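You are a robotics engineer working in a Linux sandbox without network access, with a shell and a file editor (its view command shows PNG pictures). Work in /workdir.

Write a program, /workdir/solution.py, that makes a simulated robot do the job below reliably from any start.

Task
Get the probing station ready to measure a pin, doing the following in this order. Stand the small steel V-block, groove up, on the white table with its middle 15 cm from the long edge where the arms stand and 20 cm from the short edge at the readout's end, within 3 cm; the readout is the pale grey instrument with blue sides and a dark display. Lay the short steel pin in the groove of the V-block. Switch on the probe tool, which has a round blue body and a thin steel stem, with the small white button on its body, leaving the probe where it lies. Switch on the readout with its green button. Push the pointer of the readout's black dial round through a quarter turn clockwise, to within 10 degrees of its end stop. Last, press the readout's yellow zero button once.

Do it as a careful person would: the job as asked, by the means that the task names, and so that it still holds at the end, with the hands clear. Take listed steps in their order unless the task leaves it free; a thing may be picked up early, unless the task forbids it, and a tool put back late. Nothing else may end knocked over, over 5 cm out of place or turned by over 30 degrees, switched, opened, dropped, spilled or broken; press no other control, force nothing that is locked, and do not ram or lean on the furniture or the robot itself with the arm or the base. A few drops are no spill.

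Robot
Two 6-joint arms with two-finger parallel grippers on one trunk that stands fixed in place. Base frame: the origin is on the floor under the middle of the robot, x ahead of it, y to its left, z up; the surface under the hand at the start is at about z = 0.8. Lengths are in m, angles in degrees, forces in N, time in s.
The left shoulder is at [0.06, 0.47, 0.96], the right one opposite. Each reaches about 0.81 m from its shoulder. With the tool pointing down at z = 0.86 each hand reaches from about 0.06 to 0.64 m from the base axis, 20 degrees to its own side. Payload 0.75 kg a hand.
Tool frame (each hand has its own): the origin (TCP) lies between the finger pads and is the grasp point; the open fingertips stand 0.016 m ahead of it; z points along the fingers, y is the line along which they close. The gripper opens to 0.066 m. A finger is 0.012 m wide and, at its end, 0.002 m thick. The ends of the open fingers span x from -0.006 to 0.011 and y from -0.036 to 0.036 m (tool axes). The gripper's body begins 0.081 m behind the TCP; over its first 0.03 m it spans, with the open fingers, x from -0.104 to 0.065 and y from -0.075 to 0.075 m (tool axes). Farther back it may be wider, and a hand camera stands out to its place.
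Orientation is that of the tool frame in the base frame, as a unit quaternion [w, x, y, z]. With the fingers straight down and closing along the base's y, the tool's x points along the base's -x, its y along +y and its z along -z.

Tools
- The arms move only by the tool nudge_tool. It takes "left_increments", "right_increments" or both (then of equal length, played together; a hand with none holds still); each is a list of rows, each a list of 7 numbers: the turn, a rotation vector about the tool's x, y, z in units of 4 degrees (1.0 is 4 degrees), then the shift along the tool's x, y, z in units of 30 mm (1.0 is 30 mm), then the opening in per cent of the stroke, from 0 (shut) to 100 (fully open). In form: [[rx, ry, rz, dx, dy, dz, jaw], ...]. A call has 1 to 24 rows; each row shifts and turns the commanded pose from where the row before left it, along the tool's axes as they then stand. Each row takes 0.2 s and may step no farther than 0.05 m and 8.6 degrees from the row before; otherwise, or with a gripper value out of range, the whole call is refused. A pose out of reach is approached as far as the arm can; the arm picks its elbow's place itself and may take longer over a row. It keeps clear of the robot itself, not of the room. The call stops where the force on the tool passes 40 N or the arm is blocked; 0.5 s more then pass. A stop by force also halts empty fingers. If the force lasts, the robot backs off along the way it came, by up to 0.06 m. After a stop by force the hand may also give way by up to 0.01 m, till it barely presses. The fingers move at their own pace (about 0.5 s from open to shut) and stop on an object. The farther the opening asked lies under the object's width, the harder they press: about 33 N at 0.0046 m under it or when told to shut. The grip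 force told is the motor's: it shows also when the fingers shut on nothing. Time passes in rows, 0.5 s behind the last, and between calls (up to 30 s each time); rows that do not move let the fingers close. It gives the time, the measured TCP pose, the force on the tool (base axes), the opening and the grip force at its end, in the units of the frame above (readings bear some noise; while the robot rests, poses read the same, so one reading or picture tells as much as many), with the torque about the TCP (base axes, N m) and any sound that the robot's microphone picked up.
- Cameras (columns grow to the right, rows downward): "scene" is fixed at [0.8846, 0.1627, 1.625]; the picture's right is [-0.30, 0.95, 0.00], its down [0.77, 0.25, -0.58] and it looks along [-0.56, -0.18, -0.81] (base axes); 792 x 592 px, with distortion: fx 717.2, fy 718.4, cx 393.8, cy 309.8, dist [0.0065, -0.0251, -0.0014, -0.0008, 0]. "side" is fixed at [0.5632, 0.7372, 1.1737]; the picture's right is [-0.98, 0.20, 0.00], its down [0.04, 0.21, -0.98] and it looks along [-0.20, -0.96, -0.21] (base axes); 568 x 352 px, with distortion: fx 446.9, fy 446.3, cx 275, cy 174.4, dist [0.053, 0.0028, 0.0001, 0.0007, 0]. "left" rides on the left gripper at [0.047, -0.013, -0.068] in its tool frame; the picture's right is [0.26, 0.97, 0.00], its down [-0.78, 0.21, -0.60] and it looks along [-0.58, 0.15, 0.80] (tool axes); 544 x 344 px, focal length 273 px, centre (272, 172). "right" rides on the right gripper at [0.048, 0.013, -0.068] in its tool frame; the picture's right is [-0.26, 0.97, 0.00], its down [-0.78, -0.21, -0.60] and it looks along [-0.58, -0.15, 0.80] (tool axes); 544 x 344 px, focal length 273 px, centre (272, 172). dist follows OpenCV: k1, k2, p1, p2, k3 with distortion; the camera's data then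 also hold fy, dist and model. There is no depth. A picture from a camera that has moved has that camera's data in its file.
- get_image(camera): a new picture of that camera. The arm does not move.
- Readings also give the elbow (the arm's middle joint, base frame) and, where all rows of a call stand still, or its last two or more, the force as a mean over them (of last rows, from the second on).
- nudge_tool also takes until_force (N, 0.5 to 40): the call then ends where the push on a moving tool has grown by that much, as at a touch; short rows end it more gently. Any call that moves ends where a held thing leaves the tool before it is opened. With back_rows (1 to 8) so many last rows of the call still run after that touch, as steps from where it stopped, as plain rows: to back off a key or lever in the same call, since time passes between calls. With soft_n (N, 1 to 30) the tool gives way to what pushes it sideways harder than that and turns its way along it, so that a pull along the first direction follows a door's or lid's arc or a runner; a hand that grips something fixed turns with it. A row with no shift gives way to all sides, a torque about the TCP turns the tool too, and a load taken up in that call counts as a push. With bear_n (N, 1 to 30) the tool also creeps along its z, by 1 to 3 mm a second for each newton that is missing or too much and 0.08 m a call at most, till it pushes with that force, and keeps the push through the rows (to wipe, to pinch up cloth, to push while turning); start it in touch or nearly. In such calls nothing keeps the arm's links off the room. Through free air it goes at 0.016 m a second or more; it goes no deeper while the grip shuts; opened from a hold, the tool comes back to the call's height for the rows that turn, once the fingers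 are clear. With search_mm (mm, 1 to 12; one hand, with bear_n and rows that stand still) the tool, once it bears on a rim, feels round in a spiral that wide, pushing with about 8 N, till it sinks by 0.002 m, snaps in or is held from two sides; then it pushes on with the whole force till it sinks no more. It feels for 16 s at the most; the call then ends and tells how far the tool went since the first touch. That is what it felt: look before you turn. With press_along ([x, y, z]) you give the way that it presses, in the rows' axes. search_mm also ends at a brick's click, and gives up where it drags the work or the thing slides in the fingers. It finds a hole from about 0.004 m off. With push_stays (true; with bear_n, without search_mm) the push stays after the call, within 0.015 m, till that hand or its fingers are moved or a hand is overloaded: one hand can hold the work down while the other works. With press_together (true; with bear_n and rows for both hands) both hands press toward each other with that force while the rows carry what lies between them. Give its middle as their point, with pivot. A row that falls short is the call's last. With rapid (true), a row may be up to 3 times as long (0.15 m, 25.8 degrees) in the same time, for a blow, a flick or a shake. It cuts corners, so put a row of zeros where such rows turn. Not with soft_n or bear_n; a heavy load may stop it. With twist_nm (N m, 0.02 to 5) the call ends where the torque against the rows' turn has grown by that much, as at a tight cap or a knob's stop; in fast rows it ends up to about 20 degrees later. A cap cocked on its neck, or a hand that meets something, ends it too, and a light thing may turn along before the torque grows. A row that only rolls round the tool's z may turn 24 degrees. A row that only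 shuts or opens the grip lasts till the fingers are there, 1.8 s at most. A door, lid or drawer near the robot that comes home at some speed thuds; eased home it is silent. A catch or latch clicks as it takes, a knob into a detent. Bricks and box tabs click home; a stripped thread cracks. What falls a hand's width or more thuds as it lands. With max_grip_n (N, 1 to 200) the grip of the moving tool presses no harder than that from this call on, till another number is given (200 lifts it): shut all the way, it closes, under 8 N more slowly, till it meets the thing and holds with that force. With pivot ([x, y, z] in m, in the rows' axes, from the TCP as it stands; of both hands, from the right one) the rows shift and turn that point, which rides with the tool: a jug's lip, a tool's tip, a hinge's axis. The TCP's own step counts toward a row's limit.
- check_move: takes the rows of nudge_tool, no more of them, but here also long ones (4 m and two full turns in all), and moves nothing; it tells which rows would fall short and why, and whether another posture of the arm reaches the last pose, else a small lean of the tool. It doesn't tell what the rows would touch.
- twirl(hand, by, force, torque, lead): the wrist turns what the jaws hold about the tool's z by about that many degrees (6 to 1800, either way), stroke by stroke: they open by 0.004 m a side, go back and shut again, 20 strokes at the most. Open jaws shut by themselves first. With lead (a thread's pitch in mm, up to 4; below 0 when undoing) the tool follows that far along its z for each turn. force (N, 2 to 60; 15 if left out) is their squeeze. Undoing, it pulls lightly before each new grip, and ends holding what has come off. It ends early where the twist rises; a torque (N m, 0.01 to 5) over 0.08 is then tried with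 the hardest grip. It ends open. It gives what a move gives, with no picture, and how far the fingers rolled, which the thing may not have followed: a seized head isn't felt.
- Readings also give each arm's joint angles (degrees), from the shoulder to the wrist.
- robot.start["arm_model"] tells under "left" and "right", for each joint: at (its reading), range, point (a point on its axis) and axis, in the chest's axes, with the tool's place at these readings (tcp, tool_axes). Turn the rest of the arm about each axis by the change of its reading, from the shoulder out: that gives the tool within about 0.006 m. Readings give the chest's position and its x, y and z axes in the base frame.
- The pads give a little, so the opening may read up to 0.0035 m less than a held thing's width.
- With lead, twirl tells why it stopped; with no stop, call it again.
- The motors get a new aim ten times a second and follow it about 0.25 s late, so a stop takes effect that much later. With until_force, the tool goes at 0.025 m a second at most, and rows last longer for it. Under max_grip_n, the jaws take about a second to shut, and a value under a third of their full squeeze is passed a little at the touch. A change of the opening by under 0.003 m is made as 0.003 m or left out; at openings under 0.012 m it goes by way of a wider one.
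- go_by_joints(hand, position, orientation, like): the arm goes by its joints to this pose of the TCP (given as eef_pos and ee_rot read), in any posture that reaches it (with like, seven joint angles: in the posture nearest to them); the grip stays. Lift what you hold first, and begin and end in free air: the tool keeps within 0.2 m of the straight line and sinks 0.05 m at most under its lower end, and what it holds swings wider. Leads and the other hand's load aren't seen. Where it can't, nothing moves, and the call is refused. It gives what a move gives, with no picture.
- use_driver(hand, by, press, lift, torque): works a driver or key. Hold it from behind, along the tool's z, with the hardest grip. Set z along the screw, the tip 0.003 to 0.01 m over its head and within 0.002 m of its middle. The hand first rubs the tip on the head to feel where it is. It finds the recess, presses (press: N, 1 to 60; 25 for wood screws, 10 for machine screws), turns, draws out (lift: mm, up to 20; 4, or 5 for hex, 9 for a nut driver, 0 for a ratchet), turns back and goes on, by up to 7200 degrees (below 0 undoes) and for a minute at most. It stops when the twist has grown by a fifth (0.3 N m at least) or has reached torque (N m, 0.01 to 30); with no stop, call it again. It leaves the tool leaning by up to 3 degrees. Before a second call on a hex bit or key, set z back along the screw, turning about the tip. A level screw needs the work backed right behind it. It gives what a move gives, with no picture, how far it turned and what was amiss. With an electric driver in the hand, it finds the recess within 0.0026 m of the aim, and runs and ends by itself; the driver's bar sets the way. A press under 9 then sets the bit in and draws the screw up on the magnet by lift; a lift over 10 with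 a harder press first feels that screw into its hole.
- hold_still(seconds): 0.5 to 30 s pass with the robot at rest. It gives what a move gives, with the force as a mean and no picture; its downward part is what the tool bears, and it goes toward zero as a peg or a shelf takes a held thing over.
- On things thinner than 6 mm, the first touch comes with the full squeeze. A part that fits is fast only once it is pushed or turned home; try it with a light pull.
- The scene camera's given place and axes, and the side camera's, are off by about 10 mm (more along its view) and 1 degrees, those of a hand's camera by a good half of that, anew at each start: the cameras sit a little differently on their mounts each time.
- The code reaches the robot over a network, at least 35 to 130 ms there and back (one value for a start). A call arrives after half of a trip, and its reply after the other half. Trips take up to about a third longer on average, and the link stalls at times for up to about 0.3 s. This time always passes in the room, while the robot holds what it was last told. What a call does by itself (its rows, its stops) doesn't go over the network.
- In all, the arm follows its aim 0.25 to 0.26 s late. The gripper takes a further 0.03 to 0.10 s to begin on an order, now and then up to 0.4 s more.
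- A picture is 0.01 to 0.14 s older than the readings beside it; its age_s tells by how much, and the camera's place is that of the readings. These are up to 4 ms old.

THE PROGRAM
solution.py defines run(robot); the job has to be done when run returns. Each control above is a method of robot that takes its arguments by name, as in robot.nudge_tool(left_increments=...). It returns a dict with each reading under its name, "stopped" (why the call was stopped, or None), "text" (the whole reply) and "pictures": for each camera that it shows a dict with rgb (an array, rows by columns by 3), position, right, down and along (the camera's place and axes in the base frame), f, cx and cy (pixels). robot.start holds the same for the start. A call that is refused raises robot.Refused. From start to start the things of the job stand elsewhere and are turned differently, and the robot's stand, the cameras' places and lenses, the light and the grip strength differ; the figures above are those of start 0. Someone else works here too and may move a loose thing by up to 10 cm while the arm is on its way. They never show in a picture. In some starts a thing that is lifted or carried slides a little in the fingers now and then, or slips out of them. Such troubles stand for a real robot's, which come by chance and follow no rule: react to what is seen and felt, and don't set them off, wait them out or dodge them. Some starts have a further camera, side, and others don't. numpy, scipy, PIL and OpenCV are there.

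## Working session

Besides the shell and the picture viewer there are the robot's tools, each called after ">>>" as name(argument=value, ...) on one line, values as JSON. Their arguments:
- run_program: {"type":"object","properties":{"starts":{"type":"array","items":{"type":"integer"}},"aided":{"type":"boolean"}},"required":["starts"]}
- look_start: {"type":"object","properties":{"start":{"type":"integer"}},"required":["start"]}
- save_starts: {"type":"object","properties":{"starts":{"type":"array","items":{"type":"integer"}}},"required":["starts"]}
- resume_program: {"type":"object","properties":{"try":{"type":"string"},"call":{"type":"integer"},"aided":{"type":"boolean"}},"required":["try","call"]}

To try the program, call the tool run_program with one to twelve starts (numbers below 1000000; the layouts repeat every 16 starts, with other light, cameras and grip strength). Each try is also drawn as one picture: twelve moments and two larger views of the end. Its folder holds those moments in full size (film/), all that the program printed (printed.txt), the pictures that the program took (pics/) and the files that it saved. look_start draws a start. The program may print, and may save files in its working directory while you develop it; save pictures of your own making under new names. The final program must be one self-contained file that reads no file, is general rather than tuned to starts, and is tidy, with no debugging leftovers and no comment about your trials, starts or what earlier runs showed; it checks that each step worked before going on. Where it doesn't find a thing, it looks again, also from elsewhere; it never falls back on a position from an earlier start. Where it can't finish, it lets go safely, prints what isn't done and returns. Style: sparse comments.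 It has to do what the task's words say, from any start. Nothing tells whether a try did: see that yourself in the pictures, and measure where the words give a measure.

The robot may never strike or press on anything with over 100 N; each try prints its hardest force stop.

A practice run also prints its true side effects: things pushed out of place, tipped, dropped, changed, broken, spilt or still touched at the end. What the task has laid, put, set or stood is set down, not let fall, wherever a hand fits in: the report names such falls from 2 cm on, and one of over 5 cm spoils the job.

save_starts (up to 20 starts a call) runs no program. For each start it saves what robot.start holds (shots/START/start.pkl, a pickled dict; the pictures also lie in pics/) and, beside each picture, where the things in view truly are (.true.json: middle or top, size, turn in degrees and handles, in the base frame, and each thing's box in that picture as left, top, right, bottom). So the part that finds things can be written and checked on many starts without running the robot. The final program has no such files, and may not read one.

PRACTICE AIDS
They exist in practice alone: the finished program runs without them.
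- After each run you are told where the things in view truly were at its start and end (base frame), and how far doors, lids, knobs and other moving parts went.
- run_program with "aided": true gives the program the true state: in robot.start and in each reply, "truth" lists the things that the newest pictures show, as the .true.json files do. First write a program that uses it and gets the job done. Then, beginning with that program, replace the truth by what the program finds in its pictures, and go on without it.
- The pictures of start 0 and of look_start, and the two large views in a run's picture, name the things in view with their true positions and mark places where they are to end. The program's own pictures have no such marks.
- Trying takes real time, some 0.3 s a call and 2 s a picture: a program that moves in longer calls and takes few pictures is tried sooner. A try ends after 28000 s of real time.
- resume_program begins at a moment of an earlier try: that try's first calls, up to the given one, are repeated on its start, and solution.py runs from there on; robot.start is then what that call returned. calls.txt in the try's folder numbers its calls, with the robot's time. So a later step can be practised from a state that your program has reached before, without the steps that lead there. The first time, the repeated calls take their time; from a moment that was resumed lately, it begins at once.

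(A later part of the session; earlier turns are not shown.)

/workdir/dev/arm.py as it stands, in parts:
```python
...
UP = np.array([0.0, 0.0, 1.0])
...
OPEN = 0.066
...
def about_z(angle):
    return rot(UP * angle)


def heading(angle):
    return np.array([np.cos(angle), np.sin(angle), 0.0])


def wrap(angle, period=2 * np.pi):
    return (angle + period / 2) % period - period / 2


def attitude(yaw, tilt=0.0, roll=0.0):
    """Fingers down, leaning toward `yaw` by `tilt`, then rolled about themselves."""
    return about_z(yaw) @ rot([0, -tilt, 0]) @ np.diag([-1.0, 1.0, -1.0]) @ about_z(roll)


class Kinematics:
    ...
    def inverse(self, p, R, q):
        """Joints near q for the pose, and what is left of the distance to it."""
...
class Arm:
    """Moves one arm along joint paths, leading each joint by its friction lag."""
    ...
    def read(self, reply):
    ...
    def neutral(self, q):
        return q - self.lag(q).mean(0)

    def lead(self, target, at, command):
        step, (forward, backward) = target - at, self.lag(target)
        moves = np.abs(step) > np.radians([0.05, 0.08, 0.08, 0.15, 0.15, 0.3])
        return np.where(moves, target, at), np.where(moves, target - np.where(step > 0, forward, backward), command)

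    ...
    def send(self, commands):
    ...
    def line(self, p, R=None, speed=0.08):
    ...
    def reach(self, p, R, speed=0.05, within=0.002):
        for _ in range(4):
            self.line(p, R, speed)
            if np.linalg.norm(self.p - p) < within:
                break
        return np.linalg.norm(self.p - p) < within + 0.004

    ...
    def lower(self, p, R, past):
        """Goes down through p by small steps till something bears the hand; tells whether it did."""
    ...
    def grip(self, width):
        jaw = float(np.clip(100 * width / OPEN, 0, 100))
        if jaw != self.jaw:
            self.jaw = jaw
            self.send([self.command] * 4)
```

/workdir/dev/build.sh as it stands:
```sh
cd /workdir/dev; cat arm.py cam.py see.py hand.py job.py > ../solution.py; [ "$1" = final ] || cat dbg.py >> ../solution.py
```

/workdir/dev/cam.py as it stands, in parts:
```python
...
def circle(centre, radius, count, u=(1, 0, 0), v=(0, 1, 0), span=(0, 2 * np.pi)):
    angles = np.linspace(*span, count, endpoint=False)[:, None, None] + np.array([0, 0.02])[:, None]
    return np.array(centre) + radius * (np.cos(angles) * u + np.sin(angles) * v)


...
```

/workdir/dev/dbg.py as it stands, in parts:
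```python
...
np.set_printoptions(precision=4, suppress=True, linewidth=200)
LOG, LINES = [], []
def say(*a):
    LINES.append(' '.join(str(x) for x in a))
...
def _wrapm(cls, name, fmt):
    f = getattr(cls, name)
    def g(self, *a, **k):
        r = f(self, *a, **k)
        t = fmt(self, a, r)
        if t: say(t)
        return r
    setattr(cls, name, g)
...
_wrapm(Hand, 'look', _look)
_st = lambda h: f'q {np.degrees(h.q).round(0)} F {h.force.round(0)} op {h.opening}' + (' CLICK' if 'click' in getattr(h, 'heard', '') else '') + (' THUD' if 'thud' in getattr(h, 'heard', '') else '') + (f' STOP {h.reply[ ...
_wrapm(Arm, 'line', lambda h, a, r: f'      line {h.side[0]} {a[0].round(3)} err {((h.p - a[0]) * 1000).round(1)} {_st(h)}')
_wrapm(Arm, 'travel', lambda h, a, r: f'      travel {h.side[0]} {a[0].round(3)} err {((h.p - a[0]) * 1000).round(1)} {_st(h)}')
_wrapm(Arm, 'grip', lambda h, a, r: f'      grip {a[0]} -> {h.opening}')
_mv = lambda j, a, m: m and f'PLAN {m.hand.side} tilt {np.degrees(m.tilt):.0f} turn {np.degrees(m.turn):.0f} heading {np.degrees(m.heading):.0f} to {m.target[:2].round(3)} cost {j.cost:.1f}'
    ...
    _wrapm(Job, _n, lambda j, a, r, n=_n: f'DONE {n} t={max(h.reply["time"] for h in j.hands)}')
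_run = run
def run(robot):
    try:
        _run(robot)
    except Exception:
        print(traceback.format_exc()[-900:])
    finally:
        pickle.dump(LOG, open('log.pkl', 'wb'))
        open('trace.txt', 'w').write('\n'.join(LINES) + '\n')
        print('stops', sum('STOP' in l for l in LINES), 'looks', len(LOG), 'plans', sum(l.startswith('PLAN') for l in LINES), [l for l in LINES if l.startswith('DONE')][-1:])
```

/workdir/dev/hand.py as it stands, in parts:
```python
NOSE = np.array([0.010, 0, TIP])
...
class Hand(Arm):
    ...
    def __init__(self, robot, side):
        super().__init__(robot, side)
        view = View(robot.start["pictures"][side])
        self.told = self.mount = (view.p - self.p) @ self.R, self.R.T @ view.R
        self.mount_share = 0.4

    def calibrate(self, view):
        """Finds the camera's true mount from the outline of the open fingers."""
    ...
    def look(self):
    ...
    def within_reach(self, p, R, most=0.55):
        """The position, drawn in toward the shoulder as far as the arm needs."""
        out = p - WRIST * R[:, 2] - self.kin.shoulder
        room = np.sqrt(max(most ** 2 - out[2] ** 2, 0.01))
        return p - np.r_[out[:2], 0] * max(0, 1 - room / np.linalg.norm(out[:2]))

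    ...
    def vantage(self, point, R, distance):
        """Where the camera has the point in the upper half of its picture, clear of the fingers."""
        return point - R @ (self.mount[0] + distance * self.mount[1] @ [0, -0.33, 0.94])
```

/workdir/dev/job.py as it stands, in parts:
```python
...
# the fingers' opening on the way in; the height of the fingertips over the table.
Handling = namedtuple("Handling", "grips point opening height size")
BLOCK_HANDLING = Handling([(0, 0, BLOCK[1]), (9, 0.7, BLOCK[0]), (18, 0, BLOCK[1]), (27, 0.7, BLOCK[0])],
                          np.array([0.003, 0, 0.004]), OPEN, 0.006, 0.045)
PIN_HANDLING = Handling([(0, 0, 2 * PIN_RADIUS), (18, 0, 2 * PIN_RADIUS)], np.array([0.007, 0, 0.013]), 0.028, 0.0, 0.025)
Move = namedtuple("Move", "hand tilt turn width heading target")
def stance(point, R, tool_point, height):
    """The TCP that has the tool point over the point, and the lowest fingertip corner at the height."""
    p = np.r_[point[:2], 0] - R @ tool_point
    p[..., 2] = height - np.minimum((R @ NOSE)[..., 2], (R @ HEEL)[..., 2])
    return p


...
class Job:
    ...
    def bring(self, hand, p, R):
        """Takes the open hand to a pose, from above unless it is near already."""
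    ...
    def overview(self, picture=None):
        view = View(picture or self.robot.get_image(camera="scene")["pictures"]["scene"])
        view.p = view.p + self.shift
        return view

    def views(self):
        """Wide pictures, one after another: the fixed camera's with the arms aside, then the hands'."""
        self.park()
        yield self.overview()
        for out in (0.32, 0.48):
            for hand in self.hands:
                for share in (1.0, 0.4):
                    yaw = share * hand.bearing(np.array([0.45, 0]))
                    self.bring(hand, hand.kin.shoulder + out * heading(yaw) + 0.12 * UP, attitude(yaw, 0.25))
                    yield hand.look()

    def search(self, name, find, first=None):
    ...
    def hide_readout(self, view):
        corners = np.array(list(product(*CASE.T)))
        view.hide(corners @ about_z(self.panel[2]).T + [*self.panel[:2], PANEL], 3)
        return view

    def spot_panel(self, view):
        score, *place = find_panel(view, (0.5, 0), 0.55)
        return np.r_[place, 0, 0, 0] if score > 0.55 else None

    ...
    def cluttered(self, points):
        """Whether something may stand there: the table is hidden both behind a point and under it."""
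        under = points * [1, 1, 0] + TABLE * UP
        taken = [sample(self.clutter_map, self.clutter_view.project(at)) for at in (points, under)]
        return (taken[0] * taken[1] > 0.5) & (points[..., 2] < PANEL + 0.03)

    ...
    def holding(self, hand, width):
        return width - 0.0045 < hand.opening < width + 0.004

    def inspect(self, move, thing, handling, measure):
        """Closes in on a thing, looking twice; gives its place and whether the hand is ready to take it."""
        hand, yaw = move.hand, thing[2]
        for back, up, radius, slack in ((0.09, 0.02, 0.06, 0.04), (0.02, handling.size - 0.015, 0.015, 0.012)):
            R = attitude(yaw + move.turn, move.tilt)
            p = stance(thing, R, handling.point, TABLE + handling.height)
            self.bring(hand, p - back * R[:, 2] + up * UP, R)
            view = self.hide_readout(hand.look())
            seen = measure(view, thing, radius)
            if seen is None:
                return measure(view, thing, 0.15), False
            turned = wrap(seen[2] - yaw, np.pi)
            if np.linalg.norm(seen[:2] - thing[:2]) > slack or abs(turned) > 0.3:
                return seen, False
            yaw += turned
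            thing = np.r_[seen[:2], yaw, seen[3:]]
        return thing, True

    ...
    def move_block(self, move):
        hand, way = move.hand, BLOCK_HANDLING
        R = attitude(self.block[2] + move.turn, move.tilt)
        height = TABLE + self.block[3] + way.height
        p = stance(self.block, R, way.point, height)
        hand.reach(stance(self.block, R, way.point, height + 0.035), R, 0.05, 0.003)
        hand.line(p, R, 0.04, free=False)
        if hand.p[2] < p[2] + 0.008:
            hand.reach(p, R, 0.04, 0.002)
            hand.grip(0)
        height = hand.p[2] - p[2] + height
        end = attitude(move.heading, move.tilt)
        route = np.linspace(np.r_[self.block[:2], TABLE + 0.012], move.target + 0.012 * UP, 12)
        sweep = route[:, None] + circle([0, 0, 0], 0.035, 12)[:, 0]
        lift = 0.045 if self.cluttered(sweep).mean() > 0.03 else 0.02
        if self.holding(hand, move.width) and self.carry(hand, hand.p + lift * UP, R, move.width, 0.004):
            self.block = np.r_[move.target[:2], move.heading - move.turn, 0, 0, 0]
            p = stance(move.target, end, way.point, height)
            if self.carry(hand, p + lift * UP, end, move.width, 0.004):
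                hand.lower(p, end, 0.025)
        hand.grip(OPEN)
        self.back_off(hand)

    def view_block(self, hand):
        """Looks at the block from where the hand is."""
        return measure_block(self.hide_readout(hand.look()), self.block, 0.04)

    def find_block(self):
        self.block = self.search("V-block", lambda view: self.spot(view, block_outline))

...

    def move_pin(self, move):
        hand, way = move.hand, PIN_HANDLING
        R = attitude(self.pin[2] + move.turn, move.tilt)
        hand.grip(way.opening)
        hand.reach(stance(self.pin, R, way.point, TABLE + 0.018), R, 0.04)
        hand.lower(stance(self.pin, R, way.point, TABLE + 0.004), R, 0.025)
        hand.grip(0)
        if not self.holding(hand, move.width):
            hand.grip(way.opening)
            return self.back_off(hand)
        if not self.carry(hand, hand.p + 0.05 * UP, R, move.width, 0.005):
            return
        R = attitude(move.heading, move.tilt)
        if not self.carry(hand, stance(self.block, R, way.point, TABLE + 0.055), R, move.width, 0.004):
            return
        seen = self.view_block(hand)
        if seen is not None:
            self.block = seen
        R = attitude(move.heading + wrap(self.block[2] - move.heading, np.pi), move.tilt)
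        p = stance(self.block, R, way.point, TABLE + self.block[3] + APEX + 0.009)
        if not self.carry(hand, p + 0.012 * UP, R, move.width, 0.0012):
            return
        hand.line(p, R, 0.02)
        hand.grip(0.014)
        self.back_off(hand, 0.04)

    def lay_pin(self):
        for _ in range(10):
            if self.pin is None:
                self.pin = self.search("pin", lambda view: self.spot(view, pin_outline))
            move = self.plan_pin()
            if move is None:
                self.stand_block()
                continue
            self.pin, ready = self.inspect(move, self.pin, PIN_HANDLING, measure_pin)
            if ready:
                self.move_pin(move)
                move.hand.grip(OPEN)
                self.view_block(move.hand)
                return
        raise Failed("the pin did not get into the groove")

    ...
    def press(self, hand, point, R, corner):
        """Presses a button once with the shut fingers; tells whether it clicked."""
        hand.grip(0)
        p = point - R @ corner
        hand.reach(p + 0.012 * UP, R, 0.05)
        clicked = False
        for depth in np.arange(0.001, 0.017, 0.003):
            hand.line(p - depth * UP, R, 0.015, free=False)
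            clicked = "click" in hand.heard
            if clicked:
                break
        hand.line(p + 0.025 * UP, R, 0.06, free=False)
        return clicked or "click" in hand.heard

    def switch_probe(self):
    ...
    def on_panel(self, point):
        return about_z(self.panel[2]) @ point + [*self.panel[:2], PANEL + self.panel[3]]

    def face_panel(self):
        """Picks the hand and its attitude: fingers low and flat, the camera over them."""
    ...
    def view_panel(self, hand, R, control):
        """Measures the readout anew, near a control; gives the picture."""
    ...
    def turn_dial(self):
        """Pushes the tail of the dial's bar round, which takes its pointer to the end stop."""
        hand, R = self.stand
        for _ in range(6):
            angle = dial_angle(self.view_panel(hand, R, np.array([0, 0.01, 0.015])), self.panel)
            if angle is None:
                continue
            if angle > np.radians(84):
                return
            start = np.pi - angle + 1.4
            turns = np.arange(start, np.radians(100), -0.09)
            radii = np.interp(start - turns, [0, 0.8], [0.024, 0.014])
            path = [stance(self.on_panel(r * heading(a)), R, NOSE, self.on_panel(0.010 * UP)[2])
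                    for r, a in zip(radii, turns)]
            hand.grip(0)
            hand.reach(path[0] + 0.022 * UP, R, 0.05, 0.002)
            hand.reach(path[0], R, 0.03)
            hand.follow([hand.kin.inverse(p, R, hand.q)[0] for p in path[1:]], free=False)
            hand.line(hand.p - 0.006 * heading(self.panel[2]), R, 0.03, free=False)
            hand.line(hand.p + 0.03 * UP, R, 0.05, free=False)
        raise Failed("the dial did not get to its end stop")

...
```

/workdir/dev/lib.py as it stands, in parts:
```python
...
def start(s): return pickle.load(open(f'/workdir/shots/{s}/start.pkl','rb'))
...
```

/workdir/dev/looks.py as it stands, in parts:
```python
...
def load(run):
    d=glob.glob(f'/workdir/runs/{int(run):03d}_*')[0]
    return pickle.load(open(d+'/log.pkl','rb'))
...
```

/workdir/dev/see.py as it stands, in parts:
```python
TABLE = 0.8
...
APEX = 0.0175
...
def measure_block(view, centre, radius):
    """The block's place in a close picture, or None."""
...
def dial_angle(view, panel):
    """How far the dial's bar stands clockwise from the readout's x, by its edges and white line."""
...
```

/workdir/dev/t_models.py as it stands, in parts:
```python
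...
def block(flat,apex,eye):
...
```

```bash
cd /workdir && python3 - <<'E'
s=open('dev/hand.py').read()
s=s.replace("""        self.mount_share = 0.4
""","""        self.mount_share = 0.4
        self.calibrate(view)
""")
open('dev/hand.py','w').write(s)
s=open('dev/job.py').read()
s=s.replace('''Handling = namedtuple("Handling", "grips point opening height size")''','''Handling = namedtuple("Handling", "grips point opening height middle")''')
s=s.replace("OPEN, 0.006, 0.045)","OPEN, 0.006, 0.016)").replace("0.028, 0.0, 0.025)","0.028, 0.0, 0.004)")
i=s.index("    def inspect("); j=s.index("    def view_block(")
s=s[:i]+'''    def hover(self, hand, thing, R, handling, distance):
        """Looks at a thing on the table from that far off."""
        point = np.r_[thing[:2], TABLE + handling.middle]
        p = hand.vantage(point, R, distance)
        self.bring(hand, p + max(point[2] + 0.04 - p[2], 0) * UP, R)
        return self.hide_readout(hand.look())

    def inspect(self, move, thing, handling, measure):
        """Closes in on a thing, looking twice; gives its place and whether the hand is ready to take it."""
        yaw = thing[2]
        for distance, radius, slack in ((0.18, 0.06, 0.04), (0.12, 0.02, 0.015)):
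            view = self.hover(move.hand, thing, attitude(yaw + move.turn, move.tilt), handling, distance)
            seen = measure(view, thing, radius)
            if seen is None:
                return measure(view, thing, 0.15), False
            turned = wrap(seen[2] - yaw, np.pi)
            if np.linalg.norm(seen[:2] - thing[:2]) > slack or abs(turned) > 0.3:
                return seen, False
            yaw += turned
            thing = np.r_[seen[:2], yaw, seen[3:]]
        return thing, True

    def carry(self, hand, p, R, width, within=0.01):
        """Moves a held thing; tells whether it is still held."""
        for _ in range(4):
            hand.line(p, R, 0.06)
            if not self.holding(hand, width) or np.linalg.norm(hand.p - p) < within:
                break
        return self.holding(hand, width)

    def back_off(self, hand, distance=0.05):
        hand.line(hand.within_reach(hand.p + distance * UP, hand.R, 0.585), speed=0.06)

    def move_block(self, move):
        hand, way = move.hand, BLOCK_HANDLING
        R = attitude(self.block[2] + move.turn, move.tilt)
        height = TABLE + self.block[3] + way.height
        p = stance(self.block, R, way.point, height)
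        hand.reach(p + 0.032 * UP, R, 0.05, 0.003)
        hand.line(p, R, 0.04)
        if hand.p[2] < p[2] + 0.008:
            hand.reach(p, R, 0.04, 0.003)
            hand.grip(0)
        height += hand.p[2] - p[2]
        end = attitude(move.heading, move.tilt)
        route = np.linspace(np.r_[self.block[:2], TABLE + 0.012], move.target + 0.012 * UP, 12)
        sweep = route[:, None] + circle([0, 0, 0], 0.035, 12)[:, 0]
        lift = 0.05 if self.cluttered(sweep).mean() > 0.03 else 0.027
        if self.holding(hand, move.width) and self.carry(hand, hand.p + lift * UP, R, move.width, 0.012):
            self.block = np.r_[move.target[:2], move.heading - move.turn, 0, 0, 0]
            p = stance(move.target, end, way.point, height)
            if self.carry(hand, p + lift * UP, end, move.width, 0.012):
                hand.lower(p + 0.006 * UP, end, 0.035)
        hand.grip(OPEN)
        self.back_off(hand, 0.035)

'''+s[j:]
i=s.index("    def view_block("); j=s.index("    def find_block(")
s=s[:i]+'''    def view_block(self, hand):
        return measure_block(self.hover(hand, self.block, hand.R, BLOCK_HANDLING, 0.13), self.block, 0.04)

'''+s[j:]
i=s.index("    def move_pin("); j=s.index("    def lay_pin(")
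s=s[:i]+'''    def move_pin(self, move):
        hand, way = move.hand, PIN_HANDLING
        R = attitude(self.pin[2] + move.turn, move.tilt)
        hand.grip(way.opening)
        hand.reach(stance(self.pin, R, way.point, TABLE + 0.018), R, 0.04, 0.003)
        hand.lower(stance(self.pin, R, way.point, TABLE + 0.008), R, 0.035)
        hand.look()
        hand.grip(0)
        if not self.holding(hand, move.width):
            hand.grip(way.opening)
            return self.back_off(hand)
        if not self.carry(hand, hand.p + 0.05 * UP, R, move.width):
            return
        hand.look()
        R = attitude(move.heading, move.tilt)
        if not self.carry(hand, stance(self.block, R, way.point, TABLE + 0.055), R, move.width, 0.004):
            return
        seen = measure_block(self.hide_readout(hand.look()), self.block, 0.04)
        if seen is not None:
            self.block = seen
        R = attitude(move.heading + wrap(self.block[2] - move.heading, np.pi), move.tilt)
        p = stance(self.block, R, way.point, TABLE + self.block[3] + APEX + 0.009)
        if not self.carry(hand, p + 0.012 * UP, R, move.width, 0.002):
            return
        hand.line(p, R, 0.02)
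        hand.look()
        hand.grip(0.014)
        self.back_off(hand, 0.03)

'''+s[j:]
s=s.replace(", free=False","")
s=s.replace('''        clicked = False
        for depth in np.arange(0.001, 0.017, 0.003):
            hand.line(p - depth * UP, R, 0.015)
            clicked = "click" in hand.heard
            if clicked:
                break
        hand.line(p + 0.025 * UP, R, 0.06)
        return clicked or "click" in hand.heard
''','''        hand.heard = ""
        for depth in np.arange(0.001, 0.017, 0.003):
            hand.line(p - depth * UP, R, 0.015)
            if "click" in hand.heard:
                break
        hand.line(p + 0.025 * UP, R, 0.06)
        return "click" in hand.heard
''')
s=s.replace("[0.024, 0.014])","[0.024, 0.0115])").replace("self.on_panel(0.010 * UP)","self.on_panel(0.008 * UP)").replace("np.radians(100), -0.09","np.radians(105), -0.09")
s=s.replace("hand.reach(path[0] + 0.022 * UP, R, 0.05, 0.002)","hand.reach(path[0] + 0.024 * UP, R, 0.05, 0.003)")
s=s.replace("""            hand.line(hand.p - 0.006 * heading""","""            hand.look()
            hand.line(hand.p - 0.006 * heading""")
open('dev/job.py','w').write(s)
s=open('dev/dbg.py').read()
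s=s.replace("(' CLICK' if 'click' in getattr(h, 'heard', '') else '') + (' THUD' if 'thud' in getattr(h, 'heard', '') else '')","(' CLICK' if 'click' in h.reply['text'] else '') + (' THUD' if 'thud' in h.reply['text'] else '')")
s=s.replace("_wrapm(Arm, 'grip'","_wrapm(Arm, 'jump', lambda h, a, r: None if r else f'      jump {_st(h)}')\n_wrapm(Arm, 'grip'")
s=s.replace("_run = run\n","""_nudge = Arm.read
def _read(h, reply):
    if reply.get('stopped'): say('      STOPPED', h.side, reply['stopped'][:200])
    _nudge(h, reply)
Arm.read = _read
_run = run
""")
open('dev/dbg.py','w').write(s)
E
sh dev/build.sh; python3 -c "import solution"
```

```text
(no output)
```

>>> run_program(starts=[0,1,5], aided=true)

```text
start 0: the program ran to its end; ended at 267 s after 163 calls; force stops 0; side effects: none; picture: runs/010_start0/film.png
truly, at the start (base frame, m): vee block middle [0.428, -0.11, 0.816], turned 175.0 degrees; table readout end top [0.38, -0.08, 0.8], turned -90.0 degrees; steel dowel pin middle [0.32, -0.05, 0.804], turned -90.0 degrees; probe power button middle [0.526, 0.19, 0.865], slid to -0.0 (shut 0.0, open 0.002); readout power button middle [0.647, 0.191, 0.918], slid to -0.0 (shut 0.0, open 0.002); readout mode dial middle [0.652, 0.078, 0.924], turned to 0.0 degrees (shut 0.0, open 90.0); readout zero button middle [0.647, 0.143, 0.918], slid to -0.0 (shut 0.0, open 0.002); probe roller middle [0.365, 0.19, 0.832], turned to -0.0 degrees (shut 0.0, open 360.0); eraser middle [0.3, -0.17, 0.806], turned -90.0 degrees; probe tool middle [0.452, 0.19, 0.832], turned -90.0 degrees; masking tape middle [0.35, -0.35, 0.812], turned -90.0 degrees
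truly, at the end (base frame, m): vee block middle [0.39, 0.084, 0.816], turned 147.0 degrees; table readout end top [0.38, -0.08, 0.8], turned -90.0 degrees; steel dowel pin middle [0.388, 0.081, 0.824], turned -33.0 degrees; probe power button middle [0.526, 0.189, 0.865], slid to -0.0 (shut 0.0, open 0.002); readout power button middle [0.647, 0.191, 0.918], slid to -0.0 (shut 0.0, open 0.002); readout mode dial middle [0.652, 0.078, 0.924], turned to 44.3 degrees (shut 0.0, open 90.0); readout zero button middle [0.647, 0.143, 0.918], slid to -0.0 (shut 0.0, open 0.002); marker pen middle [0.35, -0.5, 0.809], turned -90.0 degrees; masking tape middle [0.35, -0.35, 0.812], turned -90.0 degrees; probe roller middle [0.365, 0.189, 0.832], turned to -0.0 degrees (shut 0.0, open 360.0); reference ball middle [0.53, -0.3, 0.844], turned -90.0 degrees
truly, parts that move: probe power button slides from 0 (shut) to 2 (open) mm: -0 at the start, -0 to 2 on the way, -0 at the end; readout power button slides from 0 (shut) to 2 (open) mm: -0 at the start, -0 to 1.7 on the way, -0 at the end; readout mode dial turns from 0 (shut) to 90 (open) degrees: 0 at the start, 0 to 45.9 on the way, 44.3 at the end; readout zero button slides from 0 (shut) to 2 (open) mm: -0 at the start, -0 to -0 on the way, -0 at the end; probe roller turns from 0 (shut) to 360 (open) degrees: -0 at the start, -0 to -0 on the way, -0 at the end
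Stopped: the dial did not get to its end stop. Not done: turn the dial, press the zero button.
stops 0 looks 28 plans 3 ['DONE switch_readout t=139.0']

start 1: the program ran to its end; ended at 175 s after 111 calls; force stops 0; side effects: none; picture: runs/010_start1/film.png
truly, at the start (base frame, m): vee block middle [0.422, -0.137, 0.816], turned 45.0 degrees; table readout end top [0.38, -0.13, 0.8], turned -90.0 degrees; steel dowel pin middle [0.32, -0.1, 0.804], turned -90.0 degrees; probe power button middle [0.527, 0.14, 0.865], slid to -0.0 (shut 0.0, open 0.002); readout power button middle [0.647, 0.141, 0.918], slid to -0.0 (shut 0.0, open 0.002); readout mode dial middle [0.652, 0.028, 0.924], turned to 0.0 degrees (shut 0.0, open 90.0); readout zero button middle [0.647, 0.093, 0.918], slid to -0.0 (shut 0.0, open 0.002); probe roller middle [0.365, 0.14, 0.832], turned to -0.0 degrees (shut 0.0, open 360.0); eraser middle [0.3, -0.22, 0.806], turned -90.0 degrees; probe tool middle [0.452, 0.14, 0.832], turned -90.0 degrees
truly, at the end (base frame, m): vee block middle [0.383, 0.047, 0.816], turned 150.0 degrees; table readout end top [0.38, -0.13, 0.8], turned -90.0 degrees; steel dowel pin middle [0.383, 0.046, 0.823], turned -30.0 degrees; probe power button middle [0.527, 0.138, 0.865], slid to -0.0 (shut 0.0, open 0.002); readout power button middle [0.647, 0.141, 0.918], slid to -0.0 (shut 0.0, open 0.002); readout mode dial middle [0.652, 0.028, 0.924], turned to 90.0 degrees (shut 0.0, open 90.0); readout zero button middle [0.647, 0.093, 0.918], slid to -0.0 (shut 0.0, open 0.002); masking tape middle [0.35, -0.4, 0.812], turned -90.0 degrees; marker pen middle [0.35, -0.55, 0.809], turned -90.0 degrees; eraser middle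 [0.3, -0.22, 0.806], turned -90.0 degrees; reference ball middle [0.53, -0.35, 0.844], turned -90.0 degrees
truly, parts that move: probe power button slides from 0 (shut) to 2 (open) mm: -0 at the start, -0 to 2 on the way, -0 at the end; readout power button slides from 0 (shut) to 2 (open) mm: -0 at the start, -0 to 2 on the way, -0 at the end; readout mode dial turns from 0 (shut) to 90 (open) degrees: 0 at the start, 0 to 90 on the way, 90 at the end; readout zero button slides from 0 (shut) to 2 (open) mm: -0 at the start, -0 to 1.7 on the way, -0 at the end; probe roller turns from 0 (shut) to 360 (open) degrees: -0 at the start, -0 to -0 on the way, -0 at the end; bench supply switch turns from 0 (shut) to 90 (open) degrees: 90 at the start, 90 to 90 on the way, 90 at the end
stops 0 looks 20 plans 3 ['DONE zero t=169.8']

start 5: the program ran to its end; ended at 216 s after 141 calls; force stops 2, the hardest at 40 N; side effects: none; picture: runs/010_start5/film.png
truly, at the start (base frame, m): vee block middle [0.58, 0.054, 0.816], turned -97.0 degrees; table readout end top [0.608, -0.071, 0.8], turned -45.0 degrees; steel dowel pin middle [0.544, -0.092, 0.804], turned -45.0 degrees; probe power button middle [0.521, 0.224, 0.865], slid to -0.0 (shut 0.0, open 0.002); readout power button middle [0.605, 0.31, 0.918], slid to -0.0 (shut 0.0, open 0.002); readout mode dial middle [0.689, 0.233, 0.924], turned to 0.0 degrees (shut 0.0, open 90.0); readout zero button middle [0.639, 0.276, 0.918], slid to -0.0 (shut 0.0, open 0.002); probe roller middle [0.407, 0.11, 0.832], turned to -0.0 degrees (shut 0.0, open 360.0); probe tool middle [0.468, 0.171, 0.832], turned -45.0 degrees
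truly, at the end (base frame, m): vee block middle [0.497, 0.051, 0.816], turned 171.0 degrees; table readout end top [0.608, -0.071, 0.8], turned -45.0 degrees; steel dowel pin middle [0.496, 0.048, 0.824], turned -9.0 degrees; probe power button middle [0.522, 0.223, 0.865], slid to -0.0 (shut 0.0, open 0.002); readout power button middle [0.605, 0.31, 0.918], slid to -0.0 (shut 0.0, open 0.002); readout mode dial middle [0.689, 0.233, 0.924], turned to 90.0 degrees (shut 0.0, open 90.0); readout zero button middle [0.639, 0.276, 0.918], slid to -0.0 (shut 0.0, open 0.002)
truly, parts that move: probe power button slides from 0 (shut) to 2 (open) mm: -0 at the start, -0 to 1.5 on the way, -0 at the end; readout power button slides from 0 (shut) to 2 (open) mm: -0 at the start, -0 to 1.2 on the way, -0 at the end; readout mode dial turns from 0 (shut) to 90 (open) degrees: 0 at the start, 0 to 90 on the way, 90 at the end; readout zero button slides from 0 (shut) to 2 (open) mm: -0 at the start, -0 to 0.8 on the way, -0 at the end; probe roller turns from 0 (shut) to 360 (open) degrees: -0 at the start, -0 to -0 on the way, -0 at the end; bench supply switch turns from 0 (shut) to 90 (open) degrees: 90 at the start, 90 to 90 on the way, 90 at the end
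stops 2 looks 26 plans 3 ['DONE zero t=210.7']
```

```bash
cd /workdir && export OMP_NUM_THREADS=1 && sed -i "s#    d=glob.glob(f'/workdir/runs/{int(run):03d}_\*')\[0\]#    run=str(run); r,_,s=run.partition(':'); d=sorted(glob.glob(f'/workdir/runs/{int(r):03d}_start'+(s or '*')))[0]#" dev/looks.py && ls runs && sed -n '/DONE switch_readout/,$p' runs/010_start0/trace.txt | cut -c1-150 | head -50; python3 dev/looks.py 10:0 'range(15,27)' 4 0.8
```

```text
002_start0
003_start4
004_start0
005_start0
008_start0
009_start0
009_start1
010_start0
010_start1
010_start5
DONE switch_readout t=139.0
      grip 0.066 -> 0.066
      line l [0.589 0.103 0.957] err [-2.2 -0.3  0.8] q [  43.   34.   78.  -64.   31. -101.] F [-14.  16.   0.] op 0.066
  look #16 left t=142.8 mount [5.5 1.8 1.6] 1.00
    measure_panel #16 [654.3  80.3   0.8  -2.2   0.5  -0.6] share 0.77
    dial_angle #16 1 0.472
      grip 0 -> 0.0
      line l [0.632 0.06  0.953] err [-0.7 -0.1 -2.5] q [  43.   48.   54.  -51.   37. -116.] F [-19.  20.   1.] op 0.0
      line l [0.632 0.06  0.929] err [-0.9 -1.9 -0.2] q [  43.   49.   55.  -54.   35. -112.] F [ 5. -4.  5.] op 0.0
      line l [0.632 0.06  0.929] err [ 0.2  0.  -0. ] q [  43.   49.   56.  -54.   35. -112.] F [ 8. -8. -6.] op 0.0
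  look #17 left t=157.9 mount [5.5 1.8 1.6] 1.00
      line l [0.615 0.079 0.93 ] err [-0.9  0.6 -0.7] q [  43.   43.   67.  -61.   32. -104.] F [ 8. -7. -6.] op 0.0 CLICK
      line l [0.614 0.079 0.959] err [-0.9 -0.4 -1.1] q [  43.   41.   66.  -56.   34. -110.] F [-1.  2. -8.] op 0.0
      grip 0.066 -> 0.066
      line l [0.589 0.102 0.957] err [-0.  -1.6 -0.4] q [  43.   34.   78.  -63.   31. -101.] F [ 17. -18.  -3.] op 0.066
  look #18 left t=164.3 mount [5.5 1.8 1.6] 1.00
    measure_panel #18 [654.3  80.3   0.7  -2.2   0.5  -0.5] share 0.77
    dial_angle #18 2 0.499
      grip 0 -> 0.0
      line l [0.631 0.06  0.953] err [-0.4 -0.3 -2.7] q [  43.   48.   54.  -50.   37. -117.] F [-19.  20.   1.] op 0.0
      line l [0.631 0.06  0.929] err [-0.7 -0.8  0.5] q [  43.   49.   56.  -54.   35. -112.] F [ 4. -3.  6.] op 0.0
  look #19 left t=177.7 mount [5.5 1.8 1.6] 1.00
      line l [0.616 0.08  0.93 ] err [ 0.3 -0.3 -0.6] q [  43.   43.   67.  -61.   31. -104.] F [ 20. -17.  -5.] op 0.0
      line l [0.616 0.08  0.959] err [-1.7 -0.2 -3. ] q [  43.   41.   65.  -56.   34. -110.] F [ -0.   1. -10.] op 0.0
      grip 0.066 -> 0.0659
      line l [0.589 0.102 0.957] err [ 1.4 -0.6 -1.6] q [  43.   34.   78.  -64.   31. -101.] F [ 17. -17.  -4.] op 0.0659
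  look #20 left t=184.1 mount [5.5 1.8 1.6] 1.00
    measure_panel #20 [654.1  80.4   0.7  -2.3   0.5  -0.5] share 0.78
    dial_angle #20 17 0.753
      grip 0 -> 0.0
      line l [0.625 0.062 0.953] err [-1.9  0.7 -3. ] q [  44.   45.   58.  -53.   36. -113.] F [-18.  19.   1.] op 0.0
      line l [0.625 0.062 0.953] err [-2.  -0.4 -2. ] q [  44.   46.   58.  -53.   36. -114.] F [-18.  20.  -0.] op 0.0
      line l [0.625 0.062 0.929] err [-1.3 -1.9 -4.4] q [  44.   48.   59.  -56.   34. -109.] F [-8.  7.  4.] op 0.0
      line l [0.625 0.062 0.929] err [-1.7 -2.3 -4.3] q [  44.   48.   59.  -56.   34. -110.] F [ 3. -3. -7.] op 0.0
      line l [0.625 0.062 0.929] err [-0.6 -1.4 -0.9] q [  44.   48.   58.  -56.   34. -110.] F [ 12. -12.  -7.] op 0.0
  look #21 left t=200.4 mount [5.5 1.8 1.6] 1.00
      line l [0.62  0.085 0.93 ] err [-0.8 -1.   0.1] q [  42.   43.   67.  -60.   31. -105.] F [ 20. -16.  -5.] op 0.0
      line l [0.62  0.084 0.96 ] err [-0.5 -0.2 -1.9] q [  42.   41.   65.  -55.   34. -112.] F [-1.  0. -8.] op 0.0
      grip 0.066 -> 0.0659
      line l [0.589 0.102 0.957] err [ 1.3 -1.2 -1.7] q [  43.   34.   78.  -64.   31. -101.] F [ 18. -17.  -4.] op 0.0659
  look #22 left t=206.6 mount [5.5 1.8 1.6] 1.00
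    measure_panel #22 [654.3  80.6   0.7  -2.5   0.5  -0.5] share 0.78
    dial_angle #22 47 0.529
      grip 0 -> 0.0
      line l [0.616 0.07  0.953] err [-1.4  0.6 -3.3] q [  43.   43.   63.  -55.   34. -110.] F [-17.  18.   0.] op 0.0
      line l [0.616 0.07  0.953] err [-0.2 -0.1 -1.7] q [  44.   43.   63.  -55.   35. -111.] F [-19.  18.  -0.] op 0.0
      line l [0.616 0.07  0.929] err [-0.6 -2.3  1.2] q [  44.   45.   64.  -59.   33. -106.] F [ 4. -4.  6.] op 0.0
      line l [0.616 0.07  0.929] err [-0.1 -2.4 -0.5] q [  44.   45.   64.  -59.   33. -106.] F [ 1. -2.  5.] op 0.0
      line l [0.616 0.07  0.929] err [-0.6  0.9 -0. ] q [  44.   44.   64.  -60.   33. -105.] F [ 18. -16.  -6.] op 0.0
  look #23 left t=221.2 mount [5.5 1.8 1.6] 1.00
```

View /workdir/pics/a.png

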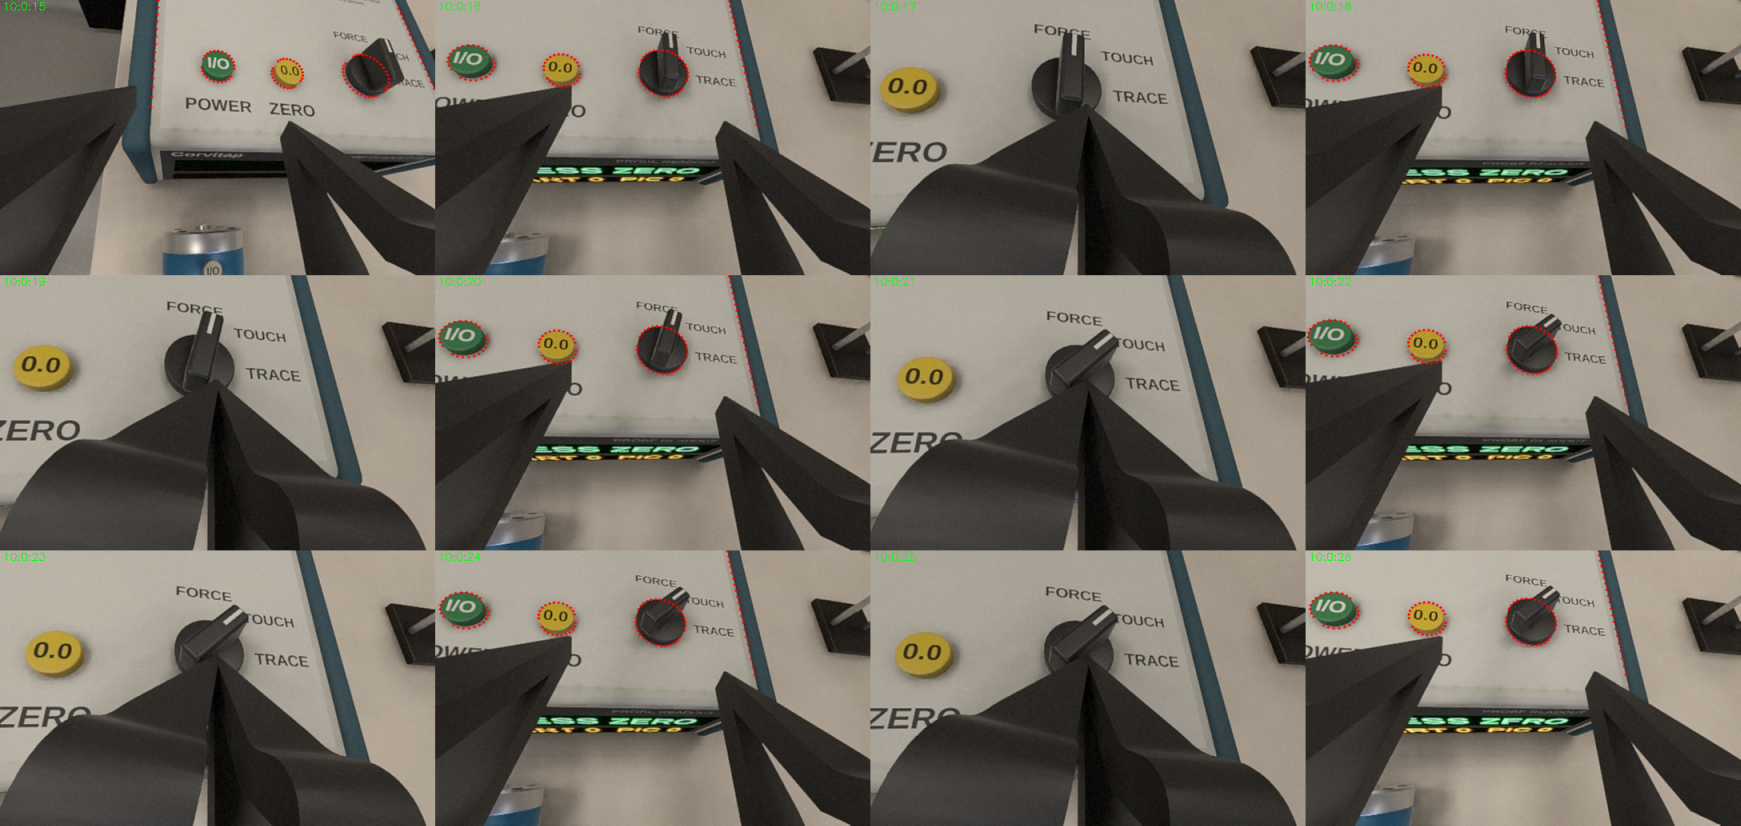

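```bash
cd /workdir && export OMP_NUM_THREADS=1 && cat > /tmp/a.py <<'E'
__name__='x'
exec(open('/workdir/dev/looks.py').read())
for run,idx in (('10:0',range(16,28)),('10:1',range(14,20)),('10:5',range(16,26))):
  L=load(run); pan=None
  for i in idx:
    e=L[i]
    for n,a,r in e.get('calls',[]):
        if n=='measure_panel': pan=r
        if n=='dial_angle': print('   angle',np.degrees(r).round())
    if e['opening']<0.01 and pan is not None:
        T=about_z(pan[2]); o=np.r_[pan[:2],PANEL+pan[3]]
        z=e['R'][:,2]@T
        print(run,i,'nose',((e['p']+e['R']@NOSE-o)@T*1000).round(1),'heel',((e['p']+e['R']@HEEL-o)@T*1000).round(1),'heading',np.degrees(np.arctan2(z[1],z[0])).round(),'tilt',np.degrees(np.arccos(-z[2])).round(),'x',(e['R'][:,0]@T).round(2))
E
python3 /tmp/a.py; grep -n "" runs/010_start0/calls.txt | sed -n 88,100p | cut -c1-250;  grep -n STOP runs/010_start5/trace.txt | cut -c1-250
```

```text
   angle 1.0
10:0 17 nose [-15.3  -5.   16.7] heel [-20.5  -3.9   8.2] heading -13.0 tilt 58.0 x [ 0.52 -0.1   0.85]
   angle 2.0
10:0 19 nose [-14.2  -3.5  16.9] heel [-19.4  -2.5   8.4] heading -12.0 tilt 58.0 x [ 0.52 -0.1   0.85]
   angle 17.0
10:0 21 nose [-9.2  0.8 17.6] heel [-14.4   1.9   9.2] heading -12.0 tilt 58.0 x [ 0.52 -0.11  0.85]
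   angle 47.0
10:0 23 nose [-9.1  0.8 17.9] heel [-14.3   1.8   9.4] heading -12.0 tilt 58.0 x [ 0.52 -0.1   0.85]
   angle 47.0
10:0 25 nose [-9.1  0.5 17.6] heel [-14.3   1.5   9.1] heading -12.0 tilt 58.0 x [ 0.52 -0.1   0.85]
   angle 46.0
10:0 27 nose [-11.1   2.5  17.1] heel [-16.4   3.5   8.6] heading -12.0 tilt 58.0 x [ 0.52 -0.1   0.85]
   angle 2.0
10:1 17 nose [-10.5   3.   20.6] heel [-15.2   5.4  12.1] heading -27.0 tilt 58.0 x [ 0.47 -0.24  0.85]
   angle 86.0
   angle 1.0
10:5 19 nose [-11.2   6.7  16.4] heel [-15.4  10.    7.9] heading -39.0 tilt 58.0 x [ 0.42 -0.33  0.85]
   angle 65.0
10:5 21 nose [-10.4   7.2  14.5] heel [-14.6  10.4   6.1] heading -38.0 tilt 58.0 x [ 0.42 -0.33  0.85]
   angle 69.0
10:5 23 nose [-7.6  8.4 15.3] heel [-11.9  11.7   6.8] heading -38.0 tilt 58.0 x [ 0.42 -0.32  0.85]
   angle 90.0
88:88 139.0 s nudge_tool
89:89 140.8 s nudge_tool
90:90 142.8 s nudge_tool
91:91 142.8 s get_image
92:92 145.2 s nudge_tool
93:93 147.6 s nudge_tool
94:94 149.3 s nudge_tool
95:95 150.5 s nudge_tool
96:96 155.9 s nudge_tool
97:97 157.9 s nudge_tool
98:98 158.0 s get_image
99:99 159.4 s nudge_tool
100:100 161.2 s nudge_tool
29:      STOPPED left stopped in row 5 (left hand): the force on the tool passed its limit at 40 N (the readings are from after the stop); the commanded pose is now the measured one
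31:      STOPPED left stopped in row 4 (left hand): the force on the tool passed its limit at 40 N (the readings are from after the stop); the commanded pose is now the measured one
```

```bash
cd /workdir && cat > dev/build.sh <<'E'
cd /workdir/dev; cat arm.py cam.py see.py hand.py job.py > ../solution.py; [ "$1" = final ] || cat dbg.py $1 >> ../solution.py
E
python3 - <<'E'
s=open('/workdir/dev/dbg.py').read()
s=s.replace("    _nudge(h, reply)\n","    _nudge(h, reply)\n    if hasattr(h, 'command'): MOVES.append(dict(side=h.side, command=h.command, q=h.q, p=h.p, R=h.R, force=h.force, moment=reply[h.side + '_moment'], opening=h.opening, line=len(LINES), time=reply['time']))\n")
s=s.replace("LOG, LINES = [], []","LOG, LINES, MOVES = [], [], []")
s=s.replace("        open('trace.txt'","        pickle.dump(MOVES, open('moves.pkl', 'wb'))\n        open('trace.txt'")
open('/workdir/dev/dbg.py','w').write(s)
E
cat > dev/x_dial.py <<'E'


def _run(robot):
    job = Job(robot)
    job.panel = job.spot_panel(job.overview(robot.start["pictures"]["scene"]))
    hand, R = job.face_panel()
    T = lambda: about_z(job.panel[2])
    angle = dial_angle(job.view_panel(hand, R, np.array([0, 0.01, 0.015])), job.panel)
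    at = lambda r, a: stance(job.on_panel(r * heading(a)), R, NOSE, job.on_panel(0.008 * UP)[2])
    hand.grip(0)
    hand.reach(at(0.024, np.radians(255)) + 0.024 * UP, R, 0.05, 0.003)
    hand.reach(at(0.024, np.radians(255)), R, 0.03)
    hand.line(at(0.015, np.radians(215)), R, 0.03)
    offset = np.zeros(3)
    for k in range(24):
        nose = (hand.p + hand.R @ NOSE - job.on_panel(0 * UP)) @ T()
        phi = np.arctan2(nose[1], nose[0]) % (2 * np.pi)
        say('NOSE', (nose * 1000).round(1), 'phi', np.degrees(phi).round(), 'r', (np.hypot(*nose[:2]) * 1000).round(1), 'offset', (offset * 1000 @ T()).round(1), 'F', (hand.force @ T()).round(1))
        if phi < np.radians(112) or np.linalg.norm(offset) > 0.04: break
        target = at(0.0135, phi - 0.25)
        if k: offset += 0.8 * (last - hand.p) * [1, 1, 0]
        last = target
        q = hand.kin.inverse(target, R, hand.q)[0]
        q1 = hand.kin.inverse(target + offset, R, hand.q)[0]
        command = hand.lead(q, hand.q, hand.neutral(q))[1] + q1 - q
        hand.send([command] * 3)
        if 'click' in hand.reply['text']: say('CLICK')
    hand.send([hand.neutral(hand.q)] * 2)
    hand.line(hand.p - 0.006 * heading(job.panel[2]), R, 0.03)
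    hand.line(hand.p + 0.03 * UP, R, 0.05)
    angle = dial_angle(job.view_panel(hand, R, np.array([0, 0.01, 0.015])), job.panel)
E
sh dev/build.sh x_dial.py
```

```text
(no output)
```

>>> run_program(starts=[0,5], aided=true)

```text
start 0: the program ran to its end; ended at 40 s after 29 calls; force stops 0; side effects: none; picture: runs/011_start0/film.png
truly, at the start (base frame, m): vee block middle [0.428, -0.11, 0.816], turned 175.0 degrees; table readout end top [0.38, -0.08, 0.8], turned -90.0 degrees; steel dowel pin middle [0.32, -0.05, 0.804], turned -90.0 degrees; probe power button middle [0.526, 0.19, 0.865], slid to -0.0 (shut 0.0, open 0.002); readout power button middle [0.647, 0.191, 0.918], slid to -0.0 (shut 0.0, open 0.002); readout mode dial middle [0.652, 0.078, 0.924], turned to 0.0 degrees (shut 0.0, open 90.0); readout zero button middle [0.647, 0.143, 0.918], slid to -0.0 (shut 0.0, open 0.002); probe roller middle [0.365, 0.19, 0.832], turned to -0.0 degrees (shut 0.0, open 360.0); eraser middle [0.3, -0.17, 0.806], turned -90.0 degrees; probe tool middle [0.452, 0.19, 0.832], turned -90.0 degrees; masking tape middle [0.35, -0.35, 0.812], turned -90.0 degrees
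truly, at the end (base frame, m): vee block middle [0.428, -0.11, 0.816], turned 175.0 degrees; table readout end top [0.38, -0.08, 0.8], turned -90.0 degrees; steel dowel pin middle [0.32, -0.05, 0.804], turned -90.0 degrees; probe power button middle [0.526, 0.19, 0.865], slid to -0.0 (shut 0.0, open 0.002); readout power button middle [0.647, 0.191, 0.918], slid to -0.0 (shut 0.0, open 0.002); readout mode dial middle [0.652, 0.078, 0.924], turned to 0.8 degrees (shut 0.0, open 90.0); readout zero button middle [0.647, 0.143, 0.918], slid to -0.0 (shut 0.0, open 0.002); probe readout middle [0.68, 0.12, 0.857], turned -90.0 degrees; probe tool middle [0.452, 0.19, 0.832], turned -90.0 degrees; probe roller middle [0.365, 0.19, 0.832], turned to -0.0 degrees (shut 0.0, open 360.0); marker pen middle [0.35, -0.5, 0.809], turned -90.0 degrees; masking tape middle [0.35, -0.35, 0.812], turned -90.0 degrees; eraser middle [0.3, -0.17, 0.806], turned -90.0 degrees; reference ball middle [0.53, -0.3, 0.844], turned -90.0 degrees; probe stand middle [0.77, -0.28, 0.882], turned -90.0 degrees
truly, parts that move: probe power button slides from 0 (shut) to 2 (open) mm: -0 at the start, -0 to -0 on the way, -0 at the end; readout power button slides from 0 (shut) to 2 (open) mm: -0 at the start, -0 to -0 on the way, -0 at the end; readout mode dial turns from 0 (shut) to 90 (open) degrees: 0 at the start, 0 to 4.1 on the way, 0.8 at the end; readout zero button slides from 0 (shut) to 2 (open) mm: -0 at the start, -0 to -0 on the way, -0 at the end; probe roller turns from 0 (shut) to 360 (open) degrees: -0 at the start, -0 to -0 on the way, -0 at the end
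stops 0 looks 3 plans 0 []

start 5: the program ran to its end; ended at 52 s after 40 calls; force stops 0; side effects: none; picture: runs/011_start5/film.png
truly, at the start (base frame, m): vee block middle [0.58, 0.054, 0.816], turned -97.0 degrees; table readout end top [0.608, -0.071, 0.8], turned -45.0 degrees; steel dowel pin middle [0.544, -0.092, 0.804], turned -45.0 degrees; probe power button middle [0.521, 0.224, 0.865], slid to -0.0 (shut 0.0, open 0.002); readout power button middle [0.605, 0.31, 0.918], slid to -0.0 (shut 0.0, open 0.002); readout mode dial middle [0.689, 0.233, 0.924], turned to 0.0 degrees (shut 0.0, open 90.0); readout zero button middle [0.639, 0.276, 0.918], slid to -0.0 (shut 0.0, open 0.002); probe roller middle [0.407, 0.11, 0.832], turned to -0.0 degrees (shut 0.0, open 360.0); probe tool middle [0.468, 0.171, 0.832], turned -45.0 degrees
truly, at the end (base frame, m): vee block middle [0.58, 0.054, 0.816], turned -97.0 degrees; table readout end top [0.608, -0.071, 0.8], turned -45.0 degrees; steel dowel pin middle [0.544, -0.092, 0.804], turned -45.0 degrees; probe power button middle [0.521, 0.224, 0.865], slid to -0.0 (shut 0.0, open 0.002); readout power button middle [0.605, 0.31, 0.918], slid to -0.0 (shut 0.0, open 0.002); readout mode dial middle [0.689, 0.233, 0.924], turned to 89.1 degrees (shut 0.0, open 90.0); readout zero button middle [0.639, 0.276, 0.918], slid to -0.0 (shut 0.0, open 0.002); probe readout middle [0.679, 0.283, 0.857], turned -45.0 degrees; probe tool middle [0.468, 0.171, 0.832], turned -45.0 degrees; probe roller middle [0.407, 0.11, 0.832], turned to -0.0 degrees (shut 0.0, open 360.0); probe readout cord middle [0.745, 0.462, 0.814]; probe readout plug middle [0.805, 0.508, 0.878],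 turned -45.0 degrees; eraser middle [0.615, -0.191, 0.806], turned -45.0 degrees
truly, parts that move: probe power button slides from 0 (shut) to 2 (open) mm: -0 at the start, -0 to -0 on the way, -0 at the end; readout power button slides from 0 (shut) to 2 (open) mm: -0 at the start, -0 to -0 on the way, -0 at the end; readout mode dial turns from 0 (shut) to 90 (open) degrees: 0 at the start, 0 to 90 on the way, 89.1 at the end; readout zero button slides from 0 (shut) to 2 (open) mm: -0 at the start, -0 to -0 on the way, -0 at the end; probe roller turns from 0 (shut) to 360 (open) degrees: -0 at the start, -0 to -0 on the way, -0 at the end
stops 0 looks 3 plans 0 []
```

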